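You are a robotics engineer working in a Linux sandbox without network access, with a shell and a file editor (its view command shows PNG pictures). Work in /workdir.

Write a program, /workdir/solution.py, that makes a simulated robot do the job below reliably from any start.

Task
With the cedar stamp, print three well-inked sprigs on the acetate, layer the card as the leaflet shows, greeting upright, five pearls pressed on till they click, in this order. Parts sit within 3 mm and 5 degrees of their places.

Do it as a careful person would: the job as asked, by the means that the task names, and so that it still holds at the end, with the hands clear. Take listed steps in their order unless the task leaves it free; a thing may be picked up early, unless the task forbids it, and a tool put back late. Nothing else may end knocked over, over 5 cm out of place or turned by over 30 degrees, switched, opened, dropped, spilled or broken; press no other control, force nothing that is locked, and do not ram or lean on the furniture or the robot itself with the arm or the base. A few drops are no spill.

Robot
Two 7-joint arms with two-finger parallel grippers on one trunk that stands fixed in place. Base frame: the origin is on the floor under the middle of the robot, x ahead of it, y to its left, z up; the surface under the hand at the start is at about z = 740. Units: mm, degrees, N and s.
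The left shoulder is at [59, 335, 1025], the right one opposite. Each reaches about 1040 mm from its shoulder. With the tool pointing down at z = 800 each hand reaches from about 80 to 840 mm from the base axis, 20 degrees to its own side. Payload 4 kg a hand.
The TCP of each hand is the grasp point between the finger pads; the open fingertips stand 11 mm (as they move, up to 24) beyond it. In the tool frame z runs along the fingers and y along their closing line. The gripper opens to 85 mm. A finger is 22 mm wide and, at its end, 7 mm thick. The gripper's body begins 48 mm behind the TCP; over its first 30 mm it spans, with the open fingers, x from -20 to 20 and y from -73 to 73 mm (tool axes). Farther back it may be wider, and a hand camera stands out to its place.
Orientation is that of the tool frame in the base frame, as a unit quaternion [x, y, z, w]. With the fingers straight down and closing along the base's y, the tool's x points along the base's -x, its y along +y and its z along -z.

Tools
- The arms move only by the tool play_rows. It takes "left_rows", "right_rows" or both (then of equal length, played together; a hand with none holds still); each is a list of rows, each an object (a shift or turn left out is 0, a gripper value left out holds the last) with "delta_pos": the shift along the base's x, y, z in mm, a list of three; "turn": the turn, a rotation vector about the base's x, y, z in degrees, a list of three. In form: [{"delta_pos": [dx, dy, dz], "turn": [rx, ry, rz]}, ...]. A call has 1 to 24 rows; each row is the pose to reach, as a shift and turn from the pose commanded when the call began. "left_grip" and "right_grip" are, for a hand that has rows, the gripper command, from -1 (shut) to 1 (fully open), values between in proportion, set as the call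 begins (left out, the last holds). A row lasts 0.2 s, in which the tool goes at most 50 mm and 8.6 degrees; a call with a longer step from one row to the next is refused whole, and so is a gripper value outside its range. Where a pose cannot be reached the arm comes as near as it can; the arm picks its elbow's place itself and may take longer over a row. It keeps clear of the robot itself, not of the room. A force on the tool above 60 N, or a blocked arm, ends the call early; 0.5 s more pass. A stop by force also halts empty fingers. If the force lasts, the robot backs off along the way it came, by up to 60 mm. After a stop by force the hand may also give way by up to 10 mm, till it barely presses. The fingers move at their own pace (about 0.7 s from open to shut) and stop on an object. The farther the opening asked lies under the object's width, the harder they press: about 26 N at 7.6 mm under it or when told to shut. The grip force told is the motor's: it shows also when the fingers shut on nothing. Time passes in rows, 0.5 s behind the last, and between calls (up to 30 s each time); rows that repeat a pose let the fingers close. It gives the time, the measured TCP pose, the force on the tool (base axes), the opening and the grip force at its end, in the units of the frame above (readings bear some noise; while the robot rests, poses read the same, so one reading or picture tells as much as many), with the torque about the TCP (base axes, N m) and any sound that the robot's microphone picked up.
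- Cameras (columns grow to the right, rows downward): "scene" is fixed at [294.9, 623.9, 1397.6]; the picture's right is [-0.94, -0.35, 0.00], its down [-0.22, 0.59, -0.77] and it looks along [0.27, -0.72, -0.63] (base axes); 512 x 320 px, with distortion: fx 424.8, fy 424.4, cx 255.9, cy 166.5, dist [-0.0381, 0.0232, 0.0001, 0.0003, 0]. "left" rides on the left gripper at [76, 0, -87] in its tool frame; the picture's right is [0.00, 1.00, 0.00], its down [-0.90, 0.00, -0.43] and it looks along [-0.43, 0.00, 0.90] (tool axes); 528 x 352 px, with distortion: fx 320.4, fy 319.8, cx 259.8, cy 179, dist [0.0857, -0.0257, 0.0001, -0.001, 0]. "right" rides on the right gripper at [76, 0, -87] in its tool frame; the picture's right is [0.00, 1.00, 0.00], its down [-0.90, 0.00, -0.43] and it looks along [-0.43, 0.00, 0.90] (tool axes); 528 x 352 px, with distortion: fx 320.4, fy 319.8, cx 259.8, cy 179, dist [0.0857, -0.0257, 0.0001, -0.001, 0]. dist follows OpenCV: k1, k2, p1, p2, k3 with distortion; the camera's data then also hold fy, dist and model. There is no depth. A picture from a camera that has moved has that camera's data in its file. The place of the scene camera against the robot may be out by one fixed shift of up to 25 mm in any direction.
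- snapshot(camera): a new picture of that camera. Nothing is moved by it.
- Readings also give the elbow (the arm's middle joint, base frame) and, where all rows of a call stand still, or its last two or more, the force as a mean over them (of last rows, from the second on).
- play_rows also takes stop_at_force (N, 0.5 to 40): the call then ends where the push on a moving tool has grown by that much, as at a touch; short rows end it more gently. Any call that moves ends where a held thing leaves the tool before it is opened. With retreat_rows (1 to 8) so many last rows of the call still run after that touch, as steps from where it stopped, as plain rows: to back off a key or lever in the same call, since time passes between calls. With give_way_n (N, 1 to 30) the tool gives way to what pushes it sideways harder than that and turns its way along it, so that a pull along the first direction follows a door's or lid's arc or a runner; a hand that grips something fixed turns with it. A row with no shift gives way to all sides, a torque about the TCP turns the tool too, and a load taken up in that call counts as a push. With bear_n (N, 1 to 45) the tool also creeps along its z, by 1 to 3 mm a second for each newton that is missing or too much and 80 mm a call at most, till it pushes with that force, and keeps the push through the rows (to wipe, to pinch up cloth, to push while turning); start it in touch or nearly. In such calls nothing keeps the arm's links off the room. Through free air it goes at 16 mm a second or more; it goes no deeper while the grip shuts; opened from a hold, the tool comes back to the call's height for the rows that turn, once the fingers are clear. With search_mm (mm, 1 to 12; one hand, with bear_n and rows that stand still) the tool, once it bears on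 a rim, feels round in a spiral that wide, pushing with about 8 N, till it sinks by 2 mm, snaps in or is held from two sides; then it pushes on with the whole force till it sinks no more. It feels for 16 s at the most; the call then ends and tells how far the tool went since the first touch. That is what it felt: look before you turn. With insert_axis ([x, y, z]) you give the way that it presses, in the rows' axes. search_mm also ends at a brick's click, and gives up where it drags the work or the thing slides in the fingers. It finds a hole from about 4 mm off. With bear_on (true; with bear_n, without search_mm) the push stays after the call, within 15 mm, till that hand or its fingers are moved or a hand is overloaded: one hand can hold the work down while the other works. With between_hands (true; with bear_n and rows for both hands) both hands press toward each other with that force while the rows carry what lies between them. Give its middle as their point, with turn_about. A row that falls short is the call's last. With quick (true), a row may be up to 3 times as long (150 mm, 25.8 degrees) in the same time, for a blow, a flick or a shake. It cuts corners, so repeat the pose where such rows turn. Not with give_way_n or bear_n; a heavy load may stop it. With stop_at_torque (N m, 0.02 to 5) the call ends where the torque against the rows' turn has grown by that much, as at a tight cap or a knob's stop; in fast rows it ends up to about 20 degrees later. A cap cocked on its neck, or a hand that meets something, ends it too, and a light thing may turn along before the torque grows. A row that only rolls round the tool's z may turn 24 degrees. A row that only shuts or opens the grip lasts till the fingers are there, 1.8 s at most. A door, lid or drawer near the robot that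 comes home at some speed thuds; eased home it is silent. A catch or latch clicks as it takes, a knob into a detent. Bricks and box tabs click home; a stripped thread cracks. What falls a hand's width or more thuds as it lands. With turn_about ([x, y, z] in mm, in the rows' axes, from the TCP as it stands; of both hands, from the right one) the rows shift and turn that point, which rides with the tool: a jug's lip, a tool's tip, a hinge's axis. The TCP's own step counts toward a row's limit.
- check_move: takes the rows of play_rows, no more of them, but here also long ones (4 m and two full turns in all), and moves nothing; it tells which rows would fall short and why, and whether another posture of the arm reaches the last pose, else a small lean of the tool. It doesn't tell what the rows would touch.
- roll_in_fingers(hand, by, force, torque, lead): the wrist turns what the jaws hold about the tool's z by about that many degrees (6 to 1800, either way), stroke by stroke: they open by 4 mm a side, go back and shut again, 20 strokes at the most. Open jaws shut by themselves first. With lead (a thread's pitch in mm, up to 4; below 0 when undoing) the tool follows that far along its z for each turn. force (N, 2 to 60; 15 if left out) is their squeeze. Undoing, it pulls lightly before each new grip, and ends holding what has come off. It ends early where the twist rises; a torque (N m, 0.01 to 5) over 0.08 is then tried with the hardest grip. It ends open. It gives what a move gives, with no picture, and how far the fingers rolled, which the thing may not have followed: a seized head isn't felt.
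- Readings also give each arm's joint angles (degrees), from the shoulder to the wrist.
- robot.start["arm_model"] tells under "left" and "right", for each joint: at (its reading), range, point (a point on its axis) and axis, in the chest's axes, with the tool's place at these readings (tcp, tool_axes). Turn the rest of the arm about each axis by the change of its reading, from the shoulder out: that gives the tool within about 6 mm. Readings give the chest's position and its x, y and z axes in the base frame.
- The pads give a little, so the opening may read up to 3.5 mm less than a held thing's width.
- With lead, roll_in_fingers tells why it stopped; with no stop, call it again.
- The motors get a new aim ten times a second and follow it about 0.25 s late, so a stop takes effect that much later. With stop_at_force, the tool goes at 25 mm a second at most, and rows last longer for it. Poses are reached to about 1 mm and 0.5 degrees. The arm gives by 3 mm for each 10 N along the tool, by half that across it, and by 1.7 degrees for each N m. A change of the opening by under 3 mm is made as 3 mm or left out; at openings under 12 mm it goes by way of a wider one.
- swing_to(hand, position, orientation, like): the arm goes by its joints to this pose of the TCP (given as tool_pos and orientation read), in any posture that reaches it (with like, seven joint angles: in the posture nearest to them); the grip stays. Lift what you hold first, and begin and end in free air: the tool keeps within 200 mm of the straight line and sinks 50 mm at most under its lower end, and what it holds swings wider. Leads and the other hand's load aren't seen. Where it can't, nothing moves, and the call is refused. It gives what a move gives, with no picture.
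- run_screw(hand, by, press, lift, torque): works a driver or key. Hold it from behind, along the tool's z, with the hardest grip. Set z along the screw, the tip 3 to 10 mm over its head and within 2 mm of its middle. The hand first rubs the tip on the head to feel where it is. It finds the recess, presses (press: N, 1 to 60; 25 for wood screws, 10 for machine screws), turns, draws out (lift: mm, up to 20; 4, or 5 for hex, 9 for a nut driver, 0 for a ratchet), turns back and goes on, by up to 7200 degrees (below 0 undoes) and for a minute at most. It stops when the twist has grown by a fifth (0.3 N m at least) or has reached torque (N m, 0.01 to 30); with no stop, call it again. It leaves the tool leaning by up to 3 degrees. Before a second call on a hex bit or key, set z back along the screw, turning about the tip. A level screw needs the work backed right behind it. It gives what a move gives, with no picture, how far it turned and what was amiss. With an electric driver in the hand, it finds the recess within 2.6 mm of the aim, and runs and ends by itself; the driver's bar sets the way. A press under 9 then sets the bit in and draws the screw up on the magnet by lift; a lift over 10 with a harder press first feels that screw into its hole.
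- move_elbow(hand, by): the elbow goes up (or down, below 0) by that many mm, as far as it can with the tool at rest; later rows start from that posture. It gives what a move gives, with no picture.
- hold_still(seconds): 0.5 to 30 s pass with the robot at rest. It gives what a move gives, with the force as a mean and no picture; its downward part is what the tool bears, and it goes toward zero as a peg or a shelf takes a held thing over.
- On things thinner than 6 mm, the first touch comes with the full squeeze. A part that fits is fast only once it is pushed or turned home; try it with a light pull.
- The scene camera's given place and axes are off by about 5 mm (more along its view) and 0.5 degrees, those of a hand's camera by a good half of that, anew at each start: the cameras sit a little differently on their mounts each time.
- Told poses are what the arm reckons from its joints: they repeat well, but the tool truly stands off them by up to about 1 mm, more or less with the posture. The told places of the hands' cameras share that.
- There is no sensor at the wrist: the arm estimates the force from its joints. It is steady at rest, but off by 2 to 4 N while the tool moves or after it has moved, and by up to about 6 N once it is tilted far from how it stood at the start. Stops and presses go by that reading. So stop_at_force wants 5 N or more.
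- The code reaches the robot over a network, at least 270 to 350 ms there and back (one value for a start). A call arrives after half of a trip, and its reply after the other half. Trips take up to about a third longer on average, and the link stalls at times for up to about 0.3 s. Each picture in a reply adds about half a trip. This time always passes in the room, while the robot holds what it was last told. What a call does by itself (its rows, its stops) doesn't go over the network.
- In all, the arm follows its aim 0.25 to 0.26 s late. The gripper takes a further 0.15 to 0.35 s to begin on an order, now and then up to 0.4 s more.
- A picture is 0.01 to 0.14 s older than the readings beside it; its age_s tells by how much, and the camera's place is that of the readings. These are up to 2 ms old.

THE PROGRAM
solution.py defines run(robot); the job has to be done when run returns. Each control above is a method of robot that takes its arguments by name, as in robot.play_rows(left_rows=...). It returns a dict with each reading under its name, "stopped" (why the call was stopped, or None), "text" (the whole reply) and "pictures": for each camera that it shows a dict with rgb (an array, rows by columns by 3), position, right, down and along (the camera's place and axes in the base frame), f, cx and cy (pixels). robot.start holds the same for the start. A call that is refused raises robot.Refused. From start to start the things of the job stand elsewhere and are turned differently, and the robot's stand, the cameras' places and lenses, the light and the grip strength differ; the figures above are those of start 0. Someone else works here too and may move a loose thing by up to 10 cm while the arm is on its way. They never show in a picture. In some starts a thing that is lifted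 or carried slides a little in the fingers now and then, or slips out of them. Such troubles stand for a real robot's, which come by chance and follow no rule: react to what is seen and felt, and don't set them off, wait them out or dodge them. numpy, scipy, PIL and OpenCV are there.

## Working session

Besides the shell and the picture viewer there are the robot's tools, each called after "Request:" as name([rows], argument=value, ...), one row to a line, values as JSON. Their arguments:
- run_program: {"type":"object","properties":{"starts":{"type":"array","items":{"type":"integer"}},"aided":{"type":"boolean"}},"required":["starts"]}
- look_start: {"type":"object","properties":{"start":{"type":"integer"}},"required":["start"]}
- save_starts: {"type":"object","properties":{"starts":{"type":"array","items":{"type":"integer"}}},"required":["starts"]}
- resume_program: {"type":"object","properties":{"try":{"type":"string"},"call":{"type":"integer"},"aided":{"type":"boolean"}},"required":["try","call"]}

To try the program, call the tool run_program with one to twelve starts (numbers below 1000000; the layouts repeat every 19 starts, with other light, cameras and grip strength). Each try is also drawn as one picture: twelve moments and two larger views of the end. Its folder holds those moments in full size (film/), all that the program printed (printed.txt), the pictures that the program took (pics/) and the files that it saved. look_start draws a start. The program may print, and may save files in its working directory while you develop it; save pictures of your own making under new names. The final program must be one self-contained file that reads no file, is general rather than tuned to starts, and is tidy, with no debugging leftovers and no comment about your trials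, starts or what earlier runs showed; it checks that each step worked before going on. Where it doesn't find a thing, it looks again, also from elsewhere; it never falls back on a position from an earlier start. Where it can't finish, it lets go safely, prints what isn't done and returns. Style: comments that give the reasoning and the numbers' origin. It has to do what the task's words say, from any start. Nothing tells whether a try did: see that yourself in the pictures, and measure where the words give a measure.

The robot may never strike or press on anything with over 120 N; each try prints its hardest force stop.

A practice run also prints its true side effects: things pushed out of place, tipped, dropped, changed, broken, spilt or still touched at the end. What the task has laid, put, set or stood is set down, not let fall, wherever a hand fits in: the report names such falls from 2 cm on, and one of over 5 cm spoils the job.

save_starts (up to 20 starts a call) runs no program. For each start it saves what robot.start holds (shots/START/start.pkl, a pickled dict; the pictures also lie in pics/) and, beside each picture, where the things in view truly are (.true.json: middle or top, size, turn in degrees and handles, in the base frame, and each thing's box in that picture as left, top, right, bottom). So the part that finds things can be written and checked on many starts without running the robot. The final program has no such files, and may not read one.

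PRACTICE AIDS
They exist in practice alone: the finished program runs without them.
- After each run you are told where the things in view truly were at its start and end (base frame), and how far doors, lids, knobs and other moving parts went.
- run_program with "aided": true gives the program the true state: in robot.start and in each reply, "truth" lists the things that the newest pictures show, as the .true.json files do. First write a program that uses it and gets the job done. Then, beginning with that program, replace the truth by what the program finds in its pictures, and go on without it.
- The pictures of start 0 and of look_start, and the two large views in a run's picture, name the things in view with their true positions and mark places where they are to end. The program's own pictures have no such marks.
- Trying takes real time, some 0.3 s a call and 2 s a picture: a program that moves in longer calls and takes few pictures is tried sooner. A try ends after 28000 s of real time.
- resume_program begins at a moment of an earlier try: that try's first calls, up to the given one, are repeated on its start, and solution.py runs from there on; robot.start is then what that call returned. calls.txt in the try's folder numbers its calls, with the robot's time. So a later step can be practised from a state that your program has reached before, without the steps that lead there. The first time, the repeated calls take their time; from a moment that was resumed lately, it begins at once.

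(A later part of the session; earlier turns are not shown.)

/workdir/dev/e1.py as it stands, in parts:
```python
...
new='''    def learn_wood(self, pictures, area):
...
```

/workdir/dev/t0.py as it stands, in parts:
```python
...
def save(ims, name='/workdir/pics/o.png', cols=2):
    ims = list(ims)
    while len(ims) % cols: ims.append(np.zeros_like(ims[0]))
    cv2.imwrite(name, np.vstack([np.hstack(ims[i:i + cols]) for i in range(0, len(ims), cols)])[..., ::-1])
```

Request:
run_program(starts=[157,200,201,202,203,204,205,206,207,208,209,210])

```text
start 157: the program ran to its end; ended at 794 s after 440 calls; force stops 0; side effects: none; picture: runs/072_start157/film.png
truly, at the start (base frame, mm): cedar stamp middle [670.0, 315.0, 758.0], turned -90.0 degrees; framed acetate window middle [540.0, 260.0, 750.0], turned -90.0 degrees; red ribbon band middle [660.0, -140.0, 757.0], turned -90.0 degrees; green spacer band middle [738.0, -140.0, 757.0], turned -90.0 degrees; gold card frame middle [540.0, -140.0, 757.0], turned -90.0 degrees; cream greeting band middle [495.0, 60.0, 757.0], turned -90.0 degrees; white holly band middle [742.0, 60.0, 761.0], turned -90.0 degrees; large red pearl middle [740.0, 190.0, 754.0], turned -90.0 degrees; large red pearl middle [675.0, 190.0, 754.0], turned -90.0 degrees; large red pearl middle [740.0, 248.0, 754.0], turned -90.0 degrees; large red pearl middle [675.0, 248.0, 754.0], turned -90.0 degrees; large red pearl middle [740.0, 306.0, 754.0], turned -90.0 degrees; green ink pad middle [565.0, 440.0, 748.0], turned -90.0 degrees; music paper card back middle [620.0, 60.0, 764.0], turned -90.0 degrees; card project board middle [620.0, 60.0, 755.0], turned -90.0 degrees
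truly, at the end (base frame, mm): cedar stamp middle [670.0, 314.0, 758.0], turned -90.0 degrees; framed acetate window middle [621.0, 59.0, 760.0], turned -90.0 degrees; red ribbon band middle [575.0, 59.0, 753.0], turned -90.0 degrees; green spacer band middle [674.0, 59.0, 753.0], turned -90.0 degrees; gold card frame middle [621.0, 59.0, 767.0], turned -90.0 degrees; cream greeting band middle [566.0, 60.0, 771.0], turned -90.0 degrees; white holly band middle [678.0, 59.0, 775.0], turned -90.0 degrees; large red pearl middle [565.0, 115.0, 782.0], turned 16.0 degrees; large red pearl middle [677.0, 3.0, 782.0], turned -75.0 degrees; large red pearl middle [565.0, 3.0, 782.0], turned -151.0 degrees; large red pearl middle [678.0, 59.0, 781.0], turned -149.0 degrees; large red pearl middle [677.0, 115.0, 782.0], turned -165.0 degrees; music paper card back middle [621.0, 59.0, 764.0], turned -90.0 degrees; card project board middle [620.0, 60.0, 755.0], turned -90.0 degrees; green ink pad middle [565.0, 441.0, 748.0], turned -91.0 degrees; card leaflet middle [923.0, 112.0, 873.0], turned -89.0 degrees
done: the sprigs
done: the green band
done: the red band
done: the acetate window
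done: the gold frame
done: the holly band
done: the greeting band
done: the pearls

start 200: the program ran to its end; ended at 915 s after 487 calls; force stops 0; side effects: none; picture: runs/072_start200/film.png
truly, at the start (base frame, mm): cedar stamp middle [670.0, 215.0, 758.0], turned -90.0 degrees; framed acetate window middle [540.0, 160.0, 750.0], turned -90.0 degrees; red ribbon band middle [660.0, -240.0, 757.0], turned -90.0 degrees; green spacer band middle [738.0, -240.0, 757.0], turned -90.0 degrees; gold card frame middle [540.0, -240.0, 757.0], turned -90.0 degrees; cream greeting band middle [495.0, -40.0, 757.0], turned -90.0 degrees; white holly band middle [742.0, -40.0, 761.0], turned -90.0 degrees; large red pearl middle [740.0, 90.0, 754.0], turned -90.0 degrees; large red pearl middle [675.0, 90.0, 754.0], turned -90.0 degrees; large red pearl middle [740.0, 148.0, 754.0], turned -90.0 degrees; large red pearl middle [675.0, 148.0, 754.0], turned -90.0 degrees; large red pearl middle [740.0, 206.0, 754.0], turned -90.0 degrees; green ink pad middle [565.0, 340.0, 748.0], turned -90.0 degrees; music paper card back middle [620.0, -40.0, 764.0], turned -90.0 degrees; card project board middle [620.0, -40.0, 755.0], turned -90.0 degrees; red napkin middle [564.0, -495.0, 757.0], its own corners [[629.0, -398.0, 745.0], [587.0, -464.0, 740.0], [487.0, -590.0, 741.0], [609.0, -483.0, 778.0]], 28% lying open
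truly, at the end (base frame, mm): cedar stamp middle [671.0, 215.0, 758.0], turned -90.0 degrees; framed acetate window middle [622.0, -40.0, 760.0], turned -90.0 degrees; red ribbon band middle [575.0, -40.0, 753.0], turned -90.0 degrees; green spacer band middle [673.0, -41.0, 753.0], turned -90.0 degrees; gold card frame middle [620.0, -40.0, 767.0], turned -90.0 degrees; cream greeting band middle [566.0, -41.0, 771.0], turned -90.0 degrees; white holly band middle [677.0, -41.0, 775.0], turned -90.0 degrees; large red pearl middle [565.0, 16.0, 782.0], turned -106.0 degrees; large red pearl middle [677.0, -97.0, 782.0], turned -15.0 degrees; large red pearl middle [565.0, -96.0, 782.0], turned -27.0 degrees; large red pearl middle [677.0, -41.0, 781.0], turned 29.0 degrees; large red pearl middle [677.0, 15.0, 782.0], turned -75.0 degrees; music paper card back middle [621.0, -41.0, 764.0], turned -90.0 degrees; card project board middle [621.0, -40.0, 755.0], turned -90.0 degrees; green ink pad middle [563.0, 340.0, 748.0], turned -91.0 degrees; card leaflet middle [925.0, -135.0, 873.0], turned -88.0 degrees
the stamp slipped out of the fingers
done: the sprigs
the green band slipped out of the fingers
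done: the green band
done: the red band
done: the acetate window
done: the gold frame
done: the holly band
done: the greeting band
done: the pearls

start 201: the program ran to its end; ended at 776 s after 436 calls; force stops 0; side effects: none; picture: runs/072_start201/film.png
truly, at the start (base frame, mm): cedar stamp middle [670.0, 265.0, 758.0], turned -90.0 degrees; framed acetate window middle [540.0, 210.0, 750.0], turned -90.0 degrees; red ribbon band middle [660.0, -190.0, 757.0], turned -90.0 degrees; green spacer band middle [738.0, -190.0, 757.0], turned -90.0 degrees; gold card frame middle [540.0, -190.0, 757.0], turned -90.0 degrees; cream greeting band middle [495.0, 10.0, 757.0], turned -90.0 degrees; white holly band middle [742.0, 10.0, 761.0], turned -90.0 degrees; large red pearl middle [740.0, 140.0, 754.0], turned -90.0 degrees; large red pearl middle [675.0, 140.0, 754.0], turned -90.0 degrees; large red pearl middle [740.0, 198.0, 754.0], turned -90.0 degrees; large red pearl middle [675.0, 198.0, 754.0], turned -90.0 degrees; large red pearl middle [740.0, 256.0, 754.0], turned -90.0 degrees; music paper card back middle [620.0, 10.0, 764.0], turned -90.0 degrees; card project board middle [620.0, 10.0, 755.0], turned -90.0 degrees; green ink pad middle [565.0, 390.0, 748.0], turned -90.0 degrees; red napkin middle [564.0, -445.0, 757.0], its own corners [[630.0, -347.0, 745.0], [587.0, -414.0, 740.0], [488.0, -540.0, 741.0], [609.0, -433.0, 778.0]], 28% lying open
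truly, at the end (base frame, mm): cedar stamp middle [671.0, 265.0, 758.0], turned -90.0 degrees; framed acetate window middle [622.0, 9.0, 760.0], turned -90.0 degrees; red ribbon band middle [575.0, 9.0, 753.0], turned -90.0 degrees; green spacer band middle [674.0, 8.0, 753.0], turned -90.0 degrees; gold card frame middle [621.0, 9.0, 767.0], turned -90.0 degrees; cream greeting band middle [566.0, 9.0, 771.0], turned -90.0 degrees; white holly band middle [678.0, 9.0, 775.0], turned -90.0 degrees; large red pearl middle [565.0, 65.0, 782.0], turned -120.0 degrees; large red pearl middle [677.0, -47.0, 782.0], turned 60.0 degrees; large red pearl middle [565.0, -47.0, 782.0], turned 105.0 degrees; large red pearl middle [678.0, 9.0, 781.0], turned -1.0 degrees; large red pearl middle [677.0, 65.0, 782.0], turned 105.0 degrees; music paper card back middle [621.0, 9.0, 764.0], turned -90.0 degrees; card project board middle [620.0, 10.0, 755.0], turned -90.0 degrees; card leaflet middle [914.0, 71.0, 873.0], turned -89.0 degrees
done: the sprigs
done: the green band
done: the red band
done: the acetate window
done: the gold frame
done: the holly band
done: the greeting band
done: the pearls

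start 202: the program ran to its end; ended at 838 s after 459 calls; force stops 0; side effects: none; picture: runs/072_start202/film.png
truly, at the start (base frame, mm): cedar stamp middle [670.0, 265.0, 758.0], turned -90.0 degrees; framed acetate window middle [540.0, 210.0, 750.0], turned -90.0 degrees; red ribbon band middle [660.0, -190.0, 757.0], turned -90.0 degrees; green spacer band middle [738.0, -190.0, 757.0], turned -90.0 degrees; gold card frame middle [540.0, -190.0, 757.0], turned -90.0 degrees; cream greeting band middle [495.0, 10.0, 757.0], turned -90.0 degrees; white holly band middle [690.0, -90.0, 752.0], turned -1.0 degrees; large red pearl middle [740.0, 140.0, 754.0], turned -90.0 degrees; large red pearl middle [675.0, 140.0, 754.0], turned -90.0 degrees; large red pearl middle [740.0, 198.0, 754.0], turned -90.0 degrees; large red pearl middle [806.0, 350.0, 748.0], turned 162.0 degrees; large red pearl middle [740.0, 256.0, 754.0], turned -90.0 degrees; green ink pad middle [565.0, 390.0, 748.0], turned -90.0 degrees; music paper card back middle [620.0, 10.0, 764.0], turned -90.0 degrees; card project board middle [620.0, 10.0, 755.0], turned -90.0 degrees
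truly, at the end (base frame, mm): cedar stamp middle [670.0, 265.0, 758.0], turned -90.0 degrees; framed acetate window middle [621.0, 10.0, 760.0], turned -90.0 degrees; red ribbon band middle [574.0, 10.0, 753.0], turned -90.0 degrees; green spacer band middle [673.0, 10.0, 753.0], turned -90.0 degrees; gold card frame middle [621.0, 10.0, 767.0], turned -90.0 degrees; cream greeting band middle [565.0, 10.0, 771.0], turned -90.0 degrees; white holly band middle [678.0, 10.0, 775.0], turned -90.0 degrees; large red pearl middle [565.0, -46.0, 782.0], turned -16.0 degrees; large red pearl middle [677.0, -46.0, 782.0], turned 77.0 degrees; large red pearl middle [677.0, 66.0, 782.0], turned -151.0 degrees; large red pearl middle [565.0, 66.0, 782.0], turned 117.0 degrees; large red pearl middle [678.0, 10.0, 781.0], turned -1.0 degrees; music paper card back middle [621.0, 10.0, 764.0], turned -90.0 degrees; card project board middle [620.0, 10.0, 755.0], turned -90.0 degrees; green ink pad middle [561.0, 390.0, 748.0], turned -91.0 degrees; card leaflet middle [921.0, -49.0, 873.0], turned -93.0 degrees
done: the sprigs
done: the green band
done: the red band
done: the acetate window
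done: the gold frame
done: the holly band
done: the greeting band
done: the pearls

start 203: the program ran to its end; ended at 812 s after 458 calls; force stops 0; side effects: none; picture: runs/072_start203/film.png
truly, at the start (base frame, mm): cedar stamp middle [670.0, 215.0, 758.0], turned -90.0 degrees; framed acetate window middle [540.0, 160.0, 750.0], turned -90.0 degrees; red ribbon band middle [660.0, -240.0, 757.0], turned -90.0 degrees; green spacer band middle [738.0, -240.0, 757.0], turned -90.0 degrees; gold card frame middle [540.0, -240.0, 757.0], turned -90.0 degrees; cream greeting band middle [495.0, -40.0, 757.0], turned -90.0 degrees; white holly band middle [742.0, -40.0, 761.0], turned -90.0 degrees; large red pearl middle [740.0, 90.0, 754.0], turned -90.0 degrees; large red pearl middle [675.0, 90.0, 754.0], turned -90.0 degrees; large red pearl middle [740.0, 148.0, 754.0], turned -90.0 degrees; large red pearl middle [675.0, 148.0, 754.0], turned -90.0 degrees; large red pearl middle [703.0, 302.0, 748.0], turned 35.0 degrees; green ink pad middle [565.0, 340.0, 748.0], turned -90.0 degrees; music paper card back middle [620.0, -40.0, 764.0], turned -90.0 degrees; card project board middle [620.0, -40.0, 755.0], turned -90.0 degrees
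truly, at the end (base frame, mm): cedar stamp middle [670.0, 214.0, 758.0], turned -89.0 degrees; framed acetate window middle [621.0, -42.0, 760.0], turned -90.0 degrees; red ribbon band middle [575.0, -41.0, 753.0], turned -89.0 degrees; green spacer band middle [674.0, -41.0, 753.0], turned -90.0 degrees; gold card frame middle [620.0, -40.0, 767.0], turned -90.0 degrees; cream greeting band middle [565.0, -41.0, 771.0], turned -90.0 degrees; white holly band middle [678.0, -40.0, 775.0], turned -90.0 degrees; large red pearl middle [565.0, 15.0, 782.0], turned -115.0 degrees; large red pearl middle [677.0, -97.0, 782.0], turned -15.0 degrees; large red pearl middle [565.0, -97.0, 782.0], turned -24.0 degrees; large red pearl middle [678.0, -40.0, 781.0], turned 65.0 degrees; large red pearl middle [677.0, 15.0, 782.0], turned 157.0 degrees; music paper card back middle [621.0, -41.0, 764.0], turned -90.0 degrees; card project board middle [620.0, -40.0, 755.0], turned -90.0 degrees; green ink pad middle [564.0, 340.0, 748.0], turned -91.0 degrees; card leaflet middle [918.0, -32.0, 873.0], turned -92.0 degrees
done: the sprigs
done: the green band
done: the red band
done: the acetate window
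done: the gold frame
done: the holly band
done: the greeting band
done: the pearls

start 204: the program ran to its end; ended at 808 s after 431 calls; force stops 0; side effects: none; picture: runs/072_start204/film.png
truly, at the start (base frame, mm): cedar stamp middle [670.0, 315.0, 758.0], turned -90.0 degrees; framed acetate window middle [540.0, 260.0, 750.0], turned -90.0 degrees; red ribbon band middle [660.0, -140.0, 757.0], turned -90.0 degrees; green spacer band middle [738.0, -140.0, 757.0], turned -90.0 degrees; gold card frame middle [540.0, -140.0, 757.0], turned -90.0 degrees; cream greeting band middle [495.0, 60.0, 757.0], turned -90.0 degrees; white holly band middle [742.0, 60.0, 761.0], turned -90.0 degrees; large red pearl middle [740.0, 190.0, 754.0], turned -90.0 degrees; large red pearl middle [675.0, 190.0, 754.0], turned -90.0 degrees; large red pearl middle [740.0, 248.0, 754.0], turned -90.0 degrees; large red pearl middle [675.0, 248.0, 754.0], turned -90.0 degrees; large red pearl middle [740.0, 306.0, 754.0], turned -90.0 degrees; green ink pad middle [565.0, 440.0, 748.0], turned -90.0 degrees; music paper card back middle [620.0, 60.0, 764.0], turned -90.0 degrees; card project board middle [620.0, 60.0, 755.0], turned -90.0 degrees
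truly, at the end (base frame, mm): cedar stamp middle [671.0, 315.0, 758.0], turned -90.0 degrees; framed acetate window middle [621.0, 58.0, 760.0], turned -90.0 degrees; red ribbon band middle [574.0, 58.0, 753.0], turned -90.0 degrees; green spacer band middle [674.0, 58.0, 753.0], turned -90.0 degrees; gold card frame middle [621.0, 58.0, 767.0], turned -90.0 degrees; cream greeting band middle [566.0, 59.0, 771.0], turned -90.0 degrees; white holly band middle [678.0, 58.0, 775.0], turned -90.0 degrees; large red pearl middle [565.0, 115.0, 782.0], turned 21.0 degrees; large red pearl middle [677.0, 3.0, 782.0], turned 151.0 degrees; large red pearl middle [565.0, 3.0, 782.0], turned -72.0 degrees; large red pearl middle [678.0, 58.0, 781.0], turned -148.0 degrees; large red pearl middle [677.0, 115.0, 782.0], turned 111.0 degrees; music paper card back middle [621.0, 59.0, 764.0], turned -90.0 degrees; card project board middle [620.0, 60.0, 755.0], turned -90.0 degrees; green ink pad middle [563.0, 438.0, 748.0], turned -90.0 degrees; card leaflet middle [918.0, 74.0, 873.0], turned -91.0 degrees
done: the sprigs
done: the green band
done: the red band
done: the acetate window
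done: the gold frame
done: the holly band
done: the greeting band
done: the pearls

start 205: the program ran to its end; ended at 822 s after 472 calls; force stops 0; side effects: none; picture: runs/072_start205/film.png
truly, at the start (base frame, mm): cedar stamp middle [670.0, 215.0, 758.0], turned -90.0 degrees; framed acetate window middle [540.0, 160.0, 750.0], turned -90.0 degrees; red ribbon band middle [660.0, -240.0, 757.0], turned -90.0 degrees; green spacer band middle [738.0, -240.0, 757.0], turned -90.0 degrees; gold card frame middle [540.0, -240.0, 757.0], turned -90.0 degrees; cream greeting band middle [495.0, -40.0, 757.0], turned -90.0 degrees; white holly band middle [730.0, -2.0, 761.0], turned -98.0 degrees; large red pearl middle [740.0, 90.0, 754.0], turned -90.0 degrees; large red pearl middle [675.0, 90.0, 754.0], turned -90.0 degrees; large red pearl middle [740.0, 148.0, 754.0], turned -90.0 degrees; large red pearl middle [675.0, 148.0, 754.0], turned -90.0 degrees; large red pearl middle [740.0, 206.0, 754.0], turned -90.0 degrees; green ink pad middle [565.0, 340.0, 748.0], turned -90.0 degrees; music paper card back middle [620.0, -40.0, 764.0], turned -90.0 degrees; card project board middle [620.0, -40.0, 755.0], turned -90.0 degrees
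truly, at the end (base frame, mm): cedar stamp middle [670.0, 215.0, 758.0], turned -90.0 degrees; framed acetate window middle [621.0, -41.0, 760.0], turned -90.0 degrees; red ribbon band middle [574.0, -41.0, 753.0], turned -90.0 degrees; green spacer band middle [674.0, -41.0, 753.0], turned -90.0 degrees; gold card frame middle [620.0, -40.0, 767.0], turned -90.0 degrees; cream greeting band middle [565.0, -41.0, 771.0], turned -90.0 degrees; white holly band middle [677.0, -41.0, 775.0], turned -90.0 degrees; large red pearl middle [565.0, 15.0, 782.0], turned -105.0 degrees; large red pearl middle [677.0, -97.0, 782.0], turned 0.0 degrees; large red pearl middle [565.0, -97.0, 782.0], turned -30.0 degrees; large red pearl middle [677.0, -41.0, 781.0], turned 16.0 degrees; large red pearl middle [677.0, 15.0, 782.0], turned -75.0 degrees; music paper card back middle [621.0, -41.0, 764.0], turned -90.0 degrees; card project board middle [620.0, -40.0, 755.0], turned -90.0 degrees; green ink pad middle [561.0, 339.0, 748.0], turned -90.0 degrees; card leaflet middle [918.0, -17.0, 873.0], turned -89.0 degrees
done: the sprigs
done: the green band
done: the red band
done: the acetate window
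done: the gold frame
done: the holly band
done: the greeting band
done: the pearls

start 206: the program ran to its end; ended at 536 s after 265 calls; force stops 0; side effects: none; picture: runs/072_start206/film.png
truly, at the start (base frame, mm): cedar stamp middle [670.0, 215.0, 758.0], turned -90.0 degrees; framed acetate window middle [540.0, 160.0, 750.0], turned -90.0 degrees; red ribbon band middle [660.0, -240.0, 757.0], turned -90.0 degrees; green spacer band middle [738.0, -240.0, 757.0], turned -90.0 degrees; gold card frame middle [540.0, -240.0, 757.0], turned -90.0 degrees; cream greeting band middle [495.0, -40.0, 757.0], turned -90.0 degrees; white holly band middle [742.0, -40.0, 761.0], turned -90.0 degrees; large red pearl middle [740.0, 90.0, 754.0], turned -90.0 degrees; large red pearl middle [675.0, 90.0, 754.0], turned -90.0 degrees; large red pearl middle [740.0, 148.0, 754.0], turned -90.0 degrees; large red pearl middle [675.0, 148.0, 754.0], turned -90.0 degrees; large red pearl middle [740.0, 206.0, 754.0], turned -90.0 degrees; green ink pad middle [565.0, 340.0, 748.0], turned -90.0 degrees; music paper card back middle [620.0, -40.0, 764.0], turned -90.0 degrees; card project board middle [620.0, -40.0, 755.0], turned -90.0 degrees; red napkin middle [564.0, -495.0, 757.0], its own corners [[629.0, -398.0, 745.0], [587.0, -464.0, 740.0], [487.0, -590.0, 741.0], [609.0, -483.0, 778.0]], 28% lying open
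truly, at the end (base frame, mm): cedar stamp middle [670.0, 215.0, 758.0], turned -90.0 degrees; framed acetate window middle [540.0, 160.0, 750.0], turned -90.0 degrees; red ribbon band middle [660.0, -240.0, 757.0], turned -90.0 degrees; gold card frame middle [540.0, -240.0, 757.0], turned -90.0 degrees; cream greeting band middle [495.0, -40.0, 757.0], turned -90.0 degrees; large red pearl middle [740.0, 148.0, 754.0], turned -90.0 degrees; large red pearl middle [675.0, 148.0, 754.0], turned -90.0 degrees; large red pearl middle [740.0, 206.0, 754.0], turned -90.0 degrees; red napkin middle [564.0, -495.0, 757.0], its own corners [[629.0, -398.0, 745.0], [587.0, -464.0, 740.0], [487.0, -590.0, 741.0], [609.0, -483.0, 778.0]], 28% lying open; green ink pad middle [562.0, 342.0, 748.0], turned -91.0 degrees; folded cream t-shirt middle [773.0, -493.0, 771.0], turned -89.0 degrees; folded cream t-shirt middle [766.0, -488.0, 750.0], turned -91.0 degrees
done: the sprigs
the green band slipped out of the fingers
the green band is nowhere to be seen; not done: the green band, the red band, the acetate window, the gold frame, the holly band, the greeting band, the pearls

start 207: the program ran to its end; ended at 813 s after 430 calls; force stops 0; side effects: none; picture: runs/072_start207/film.png
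truly, at the start (base frame, mm): cedar stamp middle [670.0, 165.0, 758.0], turned -90.0 degrees; framed acetate window middle [540.0, 110.0, 750.0], turned -90.0 degrees; red ribbon band middle [660.0, -290.0, 757.0], turned -90.0 degrees; green spacer band middle [738.0, -290.0, 757.0], turned -90.0 degrees; gold card frame middle [540.0, -290.0, 757.0], turned -90.0 degrees; cream greeting band middle [495.0, -90.0, 757.0], turned -90.0 degrees; white holly band middle [742.0, -90.0, 761.0], turned -90.0 degrees; large red pearl middle [740.0, 40.0, 754.0], turned -90.0 degrees; large red pearl middle [675.0, 40.0, 754.0], turned -90.0 degrees; large red pearl middle [740.0, 98.0, 754.0], turned -90.0 degrees; large red pearl middle [675.0, 98.0, 754.0], turned -90.0 degrees; large red pearl middle [699.0, 289.0, 748.0], turned -104.0 degrees; green ink pad middle [565.0, 290.0, 748.0], turned -90.0 degrees; music paper card back middle [620.0, -90.0, 764.0], turned -90.0 degrees; card project board middle [620.0, -90.0, 755.0], turned -90.0 degrees
truly, at the end (base frame, mm): cedar stamp middle [670.0, 165.0, 758.0], turned -90.0 degrees; framed acetate window middle [622.0, -90.0, 760.0], turned -90.0 degrees; red ribbon band middle [575.0, -91.0, 753.0], turned -90.0 degrees; green spacer band middle [674.0, -91.0, 753.0], turned -90.0 degrees; gold card frame middle [621.0, -91.0, 767.0], turned -90.0 degrees; cream greeting band middle [565.0, -91.0, 771.0], turned -90.0 degrees; white holly band middle [677.0, -91.0, 775.0], turned -90.0 degrees; large red pearl middle [565.0, -35.0, 782.0], turned -105.0 degrees; large red pearl middle [677.0, -147.0, 782.0], turned 15.0 degrees; large red pearl middle [565.0, -147.0, 782.0], turned -46.0 degrees; large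 red pearl middle [677.0, -91.0, 781.0], turned -1.0 degrees; large red pearl middle [677.0, -35.0, 782.0], turned 46.0 degrees; music paper card back middle [621.0, -91.0, 764.0], turned -90.0 degrees; card project board middle [620.0, -90.0, 755.0], turned -90.0 degrees; green ink pad middle [565.0, 289.0, 748.0], turned -90.0 degrees; card leaflet middle [931.0, -142.0, 873.0], turned -90.0 degrees
done: the sprigs
done: the green band
done: the red band
done: the acetate window
done: the gold frame
done: the holly band
done: the greeting band
done: the pearls

start 208: the program ran to its end; ended at 794 s after 427 calls; force stops 0; side effects: none; picture: runs/072_start208/film.png
truly, at the start (base frame, mm): cedar stamp middle [670.0, 315.0, 758.0], turned -90.0 degrees; framed acetate window middle [540.0, 260.0, 750.0], turned -90.0 degrees; red ribbon band middle [660.0, -140.0, 757.0], turned -90.0 degrees; green spacer band middle [738.0, -140.0, 757.0], turned -90.0 degrees; gold card frame middle [540.0, -140.0, 757.0], turned -90.0 degrees; cream greeting band middle [495.0, 60.0, 757.0], turned -90.0 degrees; white holly band middle [742.0, 60.0, 761.0], turned -90.0 degrees; large red pearl middle [740.0, 190.0, 754.0], turned -90.0 degrees; large red pearl middle [675.0, 190.0, 754.0], turned -90.0 degrees; large red pearl middle [740.0, 248.0, 754.0], turned -90.0 degrees; large red pearl middle [675.0, 248.0, 754.0], turned -90.0 degrees; large red pearl middle [740.0, 306.0, 754.0], turned -90.0 degrees; green ink pad middle [565.0, 440.0, 748.0], turned -90.0 degrees; music paper card back middle [620.0, 60.0, 764.0], turned -90.0 degrees; card project board middle [620.0, 60.0, 755.0], turned -90.0 degrees; red napkin middle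 [564.0, -395.0, 757.0], its own corners [[630.0, -298.0, 745.0], [587.0, -364.0, 740.0], [487.0, -490.0, 741.0], [609.0, -383.0, 778.0]], 28% lying open
truly, at the end (base frame, mm): cedar stamp middle [671.0, 315.0, 758.0], turned -90.0 degrees; framed acetate window middle [621.0, 58.0, 760.0], turned -90.0 degrees; red ribbon band middle [575.0, 59.0, 753.0], turned -90.0 degrees; green spacer band middle [674.0, 59.0, 753.0], turned -90.0 degrees; gold card frame middle [621.0, 59.0, 767.0], turned -90.0 degrees; cream greeting band middle [565.0, 59.0, 771.0], turned -91.0 degrees; white holly band middle [677.0, 58.0, 775.0], turned -90.0 degrees; large red pearl middle [565.0, 115.0, 782.0], turned 17.0 degrees; large red pearl middle [677.0, 3.0, 782.0], turned -75.0 degrees; large red pearl middle [565.0, 3.0, 782.0], turned -70.0 degrees; large red pearl middle [677.0, 58.0, 781.0], turned -149.0 degrees; large red pearl middle [677.0, 115.0, 782.0], turned 29.0 degrees; music paper card back middle [621.0, 59.0, 764.0], turned -90.0 degrees; card project board middle [620.0, 60.0, 755.0], turned -90.0 degrees; green ink pad middle [562.0, 442.0, 748.0], turned -91.0 degrees; card leaflet middle [929.0, 59.0, 873.0], turned -91.0 degrees
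done: the sprigs
done: the green band
done: the red band
done: the acetate window
done: the gold frame
done: the holly band
done: the greeting band
done: the pearls

start 209: the program ran to its end; ended at 779 s after 426 calls; force stops 0; side effects: none; picture: runs/072_start209/film.png
truly, at the start (base frame, mm): cedar stamp middle [670.0, 165.0, 758.0], turned -90.0 degrees; framed acetate window middle [540.0, 110.0, 750.0], turned -90.0 degrees; red ribbon band middle [660.0, -290.0, 757.0], turned -90.0 degrees; green spacer band middle [738.0, -290.0, 757.0], turned -90.0 degrees; gold card frame middle [540.0, -290.0, 757.0], turned -90.0 degrees; cream greeting band middle [495.0, -90.0, 757.0], turned -90.0 degrees; white holly band middle [742.0, -90.0, 761.0], turned -90.0 degrees; large red pearl middle [740.0, 40.0, 754.0], turned -90.0 degrees; large red pearl middle [675.0, 40.0, 754.0], turned -90.0 degrees; large red pearl middle [740.0, 98.0, 754.0], turned -90.0 degrees; large red pearl middle [675.0, 98.0, 754.0], turned -90.0 degrees; large red pearl middle [720.0, 294.0, 748.0], turned 62.0 degrees; green ink pad middle [565.0, 290.0, 748.0], turned -90.0 degrees; music paper card back middle [620.0, -90.0, 764.0], turned -90.0 degrees; card project board middle [620.0, -90.0, 755.0], turned -90.0 degrees; card leaflet middle [931.0, -132.0, 873.0], turned -90.0 degrees
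truly, at the end (base frame, mm): cedar stamp middle [670.0, 165.0, 758.0], turned -90.0 degrees; framed acetate window middle [622.0, -91.0, 760.0], turned -90.0 degrees; red ribbon band middle [575.0, -90.0, 753.0], turned -90.0 degrees; green spacer band middle [674.0, -90.0, 753.0], turned -90.0 degrees; gold card frame middle [621.0, -90.0, 767.0], turned -90.0 degrees; cream greeting band middle [565.0, -91.0, 771.0], turned -90.0 degrees; white holly band middle [678.0, -90.0, 775.0], turned -90.0 degrees; large red pearl middle [565.0, -34.0, 782.0], turned -112.0 degrees; large red pearl middle [677.0, -147.0, 782.0], turned -16.0 degrees; large red pearl middle [565.0, -146.0, 782.0], turned -76.0 degrees; large red pearl middle [678.0, -90.0, 781.0], turned 1.0 degrees; large red pearl middle [677.0, -35.0, 782.0], turned 136.0 degrees; music paper card back middle [621.0, -90.0, 764.0], turned -90.0 degrees; card project board middle [620.0, -90.0, 755.0], turned -90.0 degrees; green ink pad middle [563.0, 290.0, 748.0], turned -91.0 degrees; card leaflet middle [931.0, -132.0, 873.0], turned -90.0 degrees
done: the sprigs
done: the green band
done: the red band
done: the acetate window
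done: the gold frame
done: the holly band
done: the greeting band
done: the pearls

start 210: the program ran to its end; ended at 198 s after 95 calls; force stops 0; side effects: none; picture: runs/072_start210/film.png
truly, at the start (base frame, mm): cedar stamp middle [670.0, 165.0, 758.0], turned -90.0 degrees; framed acetate window middle [540.0, 110.0, 750.0], turned -90.0 degrees; red ribbon band middle [660.0, -290.0, 757.0], turned -90.0 degrees; green spacer band middle [738.0, -290.0, 757.0], turned -90.0 degrees; gold card frame middle [540.0, -290.0, 757.0], turned -90.0 degrees; cream greeting band middle [495.0, -90.0, 757.0], turned -90.0 degrees; white holly band middle [742.0, -90.0, 761.0], turned -90.0 degrees; large red pearl middle [740.0, 40.0, 754.0], turned -90.0 degrees; large red pearl middle [675.0, 40.0, 754.0], turned -90.0 degrees; large red pearl middle [740.0, 98.0, 754.0], turned -90.0 degrees; large red pearl middle [675.0, 98.0, 754.0], turned -90.0 degrees; large red pearl middle [699.0, 294.0, 748.0], turned -145.0 degrees; green ink pad middle [565.0, 290.0, 748.0], turned -90.0 degrees; music paper card back middle [620.0, -90.0, 764.0], turned -90.0 degrees; card project board middle [620.0, -90.0, 755.0], turned -90.0 degrees; red napkin middle [564.0, -545.0, 757.0], its own corners [[629.0, -448.0, 745.0], [587.0, -514.0, 740.0], [487.0, -640.0, 741.0], [609.0, -533.0, 778.0]], 28% lying open
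truly, at the end (base frame, mm): cedar stamp middle [625.0, 255.0, 758.0], turned -93.0 degrees; framed acetate window middle [540.0, 110.0, 750.0], turned -90.0 degrees; red ribbon band middle [660.0, -290.0, 757.0], turned -90.0 degrees; green spacer band middle [738.0, -290.0, 757.0], turned -90.0 degrees; gold card frame middle [540.0, -290.0, 757.0], turned -90.0 degrees; cream greeting band middle [495.0, -90.0, 757.0], turned -90.0 degrees; white holly band middle [742.0, -90.0, 761.0], turned -90.0 degrees; large red pearl middle [740.0, 40.0, 754.0], turned -90.0 degrees; large red pearl middle [675.0, 40.0, 754.0], turned -90.0 degrees; large red pearl middle [740.0, 98.0, 754.0], turned -90.0 degrees; large red pearl middle [675.0, 98.0, 754.0], turned -90.0 degrees; large red pearl middle [699.0, 294.0, 748.0], turned -145.0 degrees; red napkin middle [564.0, -545.0, 757.0], its own corners [[629.0, -448.0, 745.0], [587.0, -514.0, 740.0], [487.0, -640.0, 741.0], [609.0, -533.0, 778.0]], 28% lying open; green ink pad middle [564.0, 290.0, 748.0], turned -90.0 degrees; folded cream t-shirt middle [773.0, -543.0, 771.0], turned -89.0 degrees; folded cream t-shirt middle [766.0, -538.0, 750.0], turned -91.0 degrees
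the stamp slipped out of the fingers
the stamp is nowhere to be seen; not done: the sprigs, the green band, the red band, the acetate window, the gold frame, the holly band, the greeting band, the pearls
```

View /workdir/runs/072_start206/film.png

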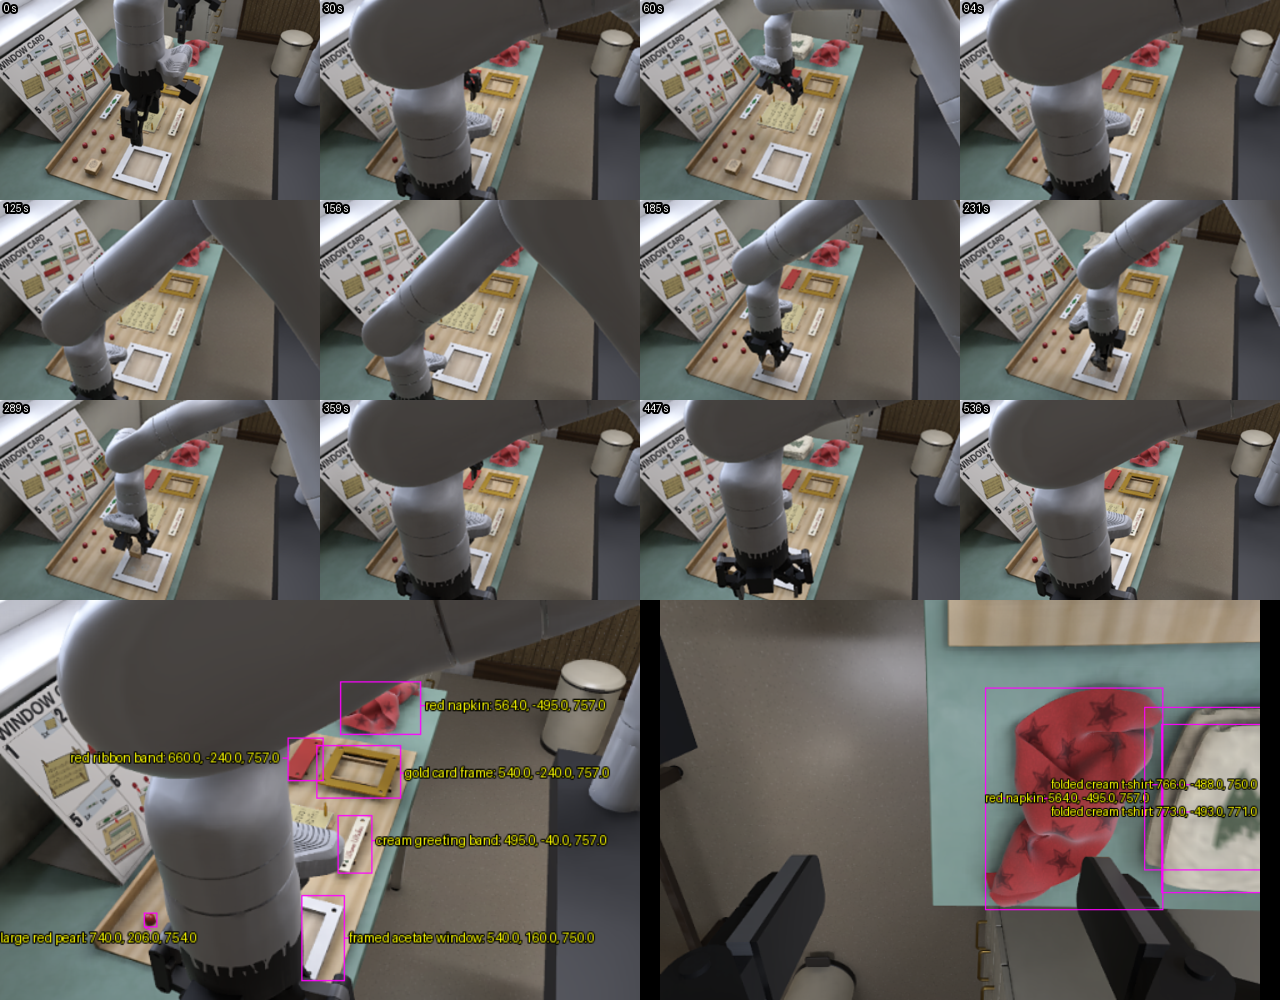

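View /workdir/runs/072_start210/film.png

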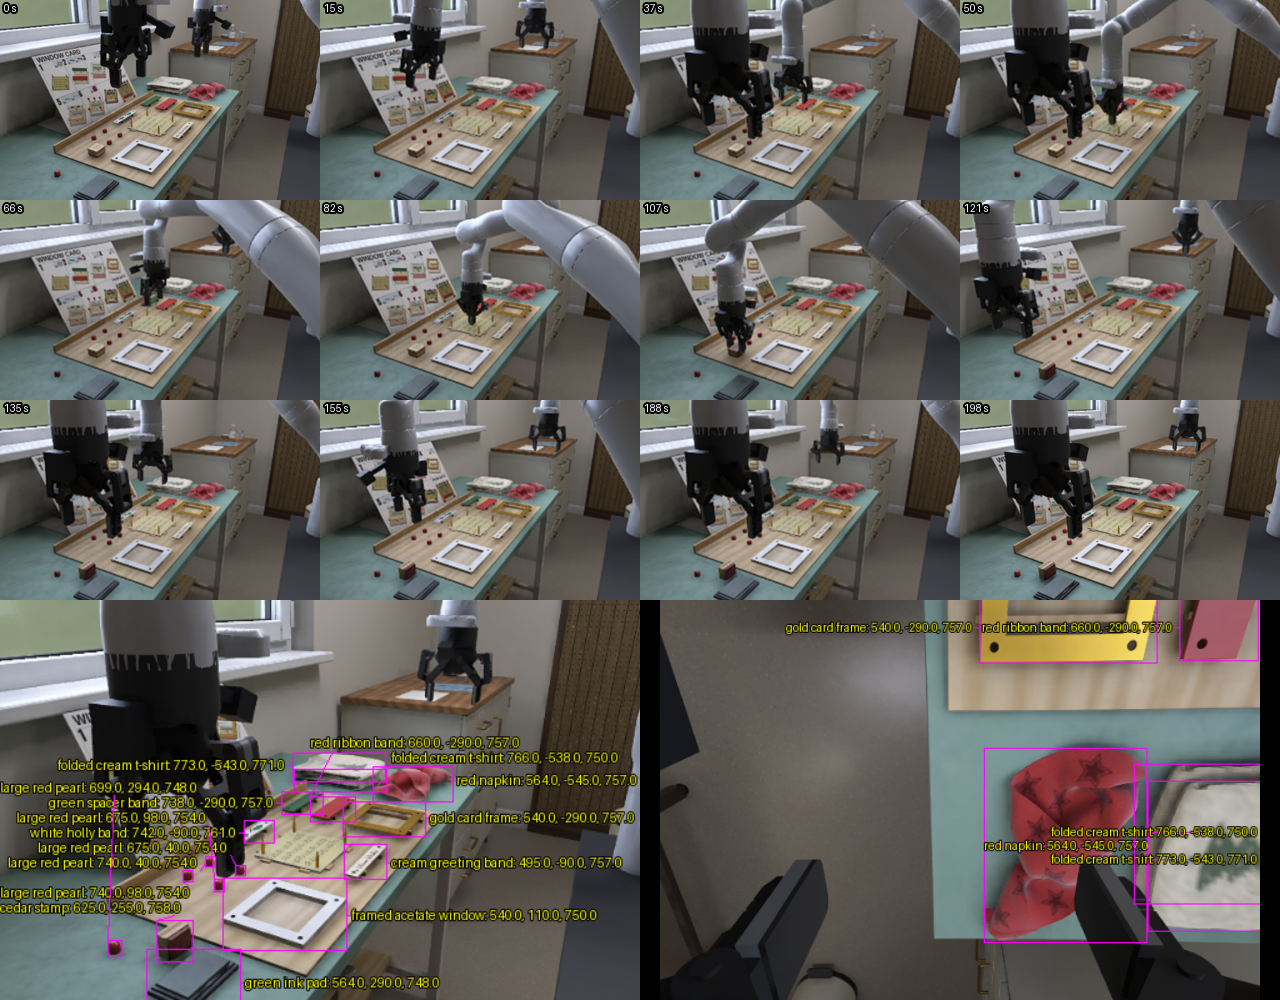

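```bash
cd /workdir; tail -62 runs/072_start206/calls.txt | tr '\n' ';'; echo; ls runs/072_start206/pics/*.png | tail -28 | xargs -n1 basename | tr '\n' ' '; echo; tail -56 runs/072_start210/calls.txt | tr '\n' ';'; ls runs/072_start210/pics/*.png | tail -26 | xargs -n1 basename| tr '\n' ' '
```

```text
204 369.8 s snapshot;205 372.8 s play_rows;206 375.8 s play_rows;207 376.1 s snapshot;208 379.1 s play_rows;209 381.8 s play_rows;210 382.1 s snapshot;211 388.9 s play_rows;212 391.8 s play_rows;213 392.1 s snapshot;214 394.9 s play_rows;215 397.9 s play_rows;216 398.4 s snapshot;217 401.2 s play_rows;218 404.0 s play_rows;219 404.3 s snapshot;220 407.1 s play_rows;221 409.9 s play_rows;222 410.2 s snapshot;223 412.5 s play_rows;224 418.5 s play_rows;225 419.8 s play_rows;226 420.1 s snapshot;227 422.8 s play_rows;228 423.2 s snapshot;229 430.6 s play_rows;230 432.0 s play_rows;231 437.4 s play_rows;232 439.0 s play_rows;233 439.2 s snapshot;234 447.2 s play_rows;235 449.4 s play_rows;236 454.6 s play_rows;237 455.8 s play_rows;238 456.2 s snapshot;239 463.6 s play_rows;240 464.8 s play_rows;241 470.0 s play_rows;242 471.4 s play_rows;243 471.8 s snapshot;244 477.2 s play_rows;245 478.4 s play_rows;246 484.4 s play_rows;247 485.9 s play_rows;248 486.2 s snapshot;249 491.6 s play_rows;250 493.1 s play_rows;251 499.1 s play_rows;252 500.4 s play_rows;253 500.7 s snapshot;254 506.2 s play_rows;255 507.6 s play_rows;256 512.8 s play_rows;257 514.2 s play_rows;258 514.5 s snapshot;259 520.1 s play_rows;260 521.5 s play_rows;261 526.9 s play_rows;262 528.3 s play_rows;263 528.6 s snapshot;264 534.1 s play_rows;265 535.5 s play_rows;
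122_left.png 149_left.png 154_left.png 162_left.png 166_left.png 193_left.png 197_left.png 214_left.png 218_right.png 221_right.png 234_right.png 236_right.png 239_left.png 242_right.png 246_left.png 249_right.png 252_left.png 256_right.png 259_left.png 263_right.png 266_right.png 271_left.png 277_right.png 283_left.png 288_right.png 294_left.png 299_right.png 305_left.png 
40 99.3 s play_rows;41 99.7 s snapshot;42 101.0 s play_rows;43 104.5 s play_rows;44 106.6 s play_rows;45 108.0 s play_rows;46 108.4 s snapshot;47 109.7 s play_rows;48 111.6 s play_rows;49 113.4 s hold_still;50 115.1 s play_rows;51 116.4 s play_rows;52 118.0 s play_rows;53 118.6 s snapshot;54 121.1 s play_rows;55 121.5 s snapshot;56 124.3 s play_rows;57 124.7 s snapshot;58 127.1 s play_rows;59 127.6 s snapshot;60 131.9 s play_rows;61 135.1 s play_rows;62 135.4 s snapshot;63 137.8 s play_rows;64 138.2 s snapshot;65 140.4 s play_rows;66 140.8 s snapshot;67 143.0 s play_rows;68 143.5 s snapshot;69 145.7 s play_rows;70 146.1 s snapshot;71 148.6 s play_rows;72 154.7 s play_rows;73 156.2 s play_rows;74 156.6 s snapshot;75 158.8 s play_rows;76 159.2 s snapshot;77 162.3 s play_rows;78 162.6 s snapshot;79 164.9 s play_rows;80 165.3 s snapshot;81 172.0 s play_rows;82 173.4 s play_rows;83 178.7 s play_rows;84 180.0 s play_rows;85 180.4 s snapshot;86 182.7 s play_rows;87 183.1 s snapshot;88 185.3 s play_rows;89 185.6 s snapshot;90 187.8 s play_rows;91 188.2 s snapshot;92 190.5 s play_rows;93 190.9 s snapshot;94 196.8 s play_rows;95 198.3 s play_rows;024_right.png 035_left.png 038_left.png 040_left.png 043_left.png 051_left.png 053_left.png 060_left.png 068_left.png 071_left.png 073_left.png 075_left.png 080_right.png 082_right.png 084_right.png 087_right.png 089_right.png 094_left.png 096_left.png 098_left.png 101_left.png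 107_right.png 109_right.png 111_right.png 113_right.png 116_right.png 
```

```bash
cd /workdir; python -c "
from PIL import Image
import glob
fs=['072_start206/pics/'+n for n in '218_right 221_right 234_right 236_right 242_right 263_right 266_right'.split()]+['072_start210/pics/'+n for n in '060_left 068_left 071_left 094_left 096_left'.split()]
W=Image.new('RGB',(528*3,352*4))
for k,f in enumerate(fs): W.paste(Image.open('runs/'+f+'.png').convert('RGB'),(528*(k%3),352*(k//3)))
W.save('pics/o.png')"; sed -n 180,204p runs/072_start206/calls.txt | tr '\n' ';'; sed -n 800,900p src/e.py
```

```text
180 327.1 s play_rows;181 327.4 s snapshot;182 328.9 s play_rows;183 331.3 s play_rows;184 335.1 s play_rows;185 335.4 s snapshot;186 340.0 s play_rows;187 340.4 s snapshot;188 342.1 s play_rows;189 343.1 s play_rows;190 345.5 s play_rows;191 347.5 s play_rows;192 349.1 s play_rows;193 350.1 s play_rows;194 352.2 s play_rows;195 354.0 s hold_still;196 355.6 s play_rows;197 356.8 s play_rows;198 358.8 s play_rows;199 359.1 s snapshot;200 362.9 s play_rows;201 363.3 s snapshot;202 366.2 s play_rows;203 369.4 s play_rows;204 369.8 s snapshot;                print(trouble)
                for other in self.pearls():  # it may have hit one, or lie against it and hide its outline
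                    other.fallen = True
        raise Trouble("a pearl does not click onto its pin")

    def press_pearl(self, arm, place):
        """A pearl slides freely over its pin and clicks at 6 to 10 N. Off centre it stands on
        the pin's tip, 8 mm higher; it is then tried a little aside."""
        rise = PIN_TOP - SHOULDER

        def hand_at(height, aside=(0, 0)):
            hand = self.card.frame @ pose(z=height) @ place @ inv(arm.hold)
            return shifted(hand, *carry(pose(yaw=yaw_of(hand)), (*aside, 0)))

        self.bring(arm, self.card.frame @ pose(z=rise + 12) @ place, OVER_PEGS)
        for aside in PEARL_RETRIES:
            if abs(arm.opening - PEARL.width) > 1.2:  # it has slid down to its dome, or sits askew
                return False
            picture = arm.look()
            self.measure_hold(arm, picture)
            self.track_card(picture)
            arm.settle(hand_at(rise + 6, aside), [arm.hold[:3, 3]])
            arm.heard = ""
            arm.lower(hand_at(-2, aside), 0.8)
            height = arm.pose[2, 3] - hand_at(0)[2, 3]
            if height < rise / 2 and self.clicks(arm):
                return True
            arm.rise(hand_at(rise + 8)[2, 3] - arm.pose[2, 3], 4)
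            if not rise / 2 <= height <= rise + 2.5:  # it is not held as it was thought to be
                return False
        return False

    @staticmethod
    def clicks(arm):
        """Presses ever harder until the pearl is heard to snap on; the arm gives 0.5 mm for each N."""
        for force in (13, 19, 26):
            arm.lower(shifted(arm.pose, z=-force * 0.8), force / 22, force)
            if "snap" in arm.heard or "click" in arm.heard:
                return True
        return False


def run(robot):
    job = Job(robot)
    try:
        job.run()
    except Exception as trouble:  # whatever the cause, the hands must let go safely
        print(f"{trouble}; not done: {', '.join(job.to_do)}")
        job.give_up()
```

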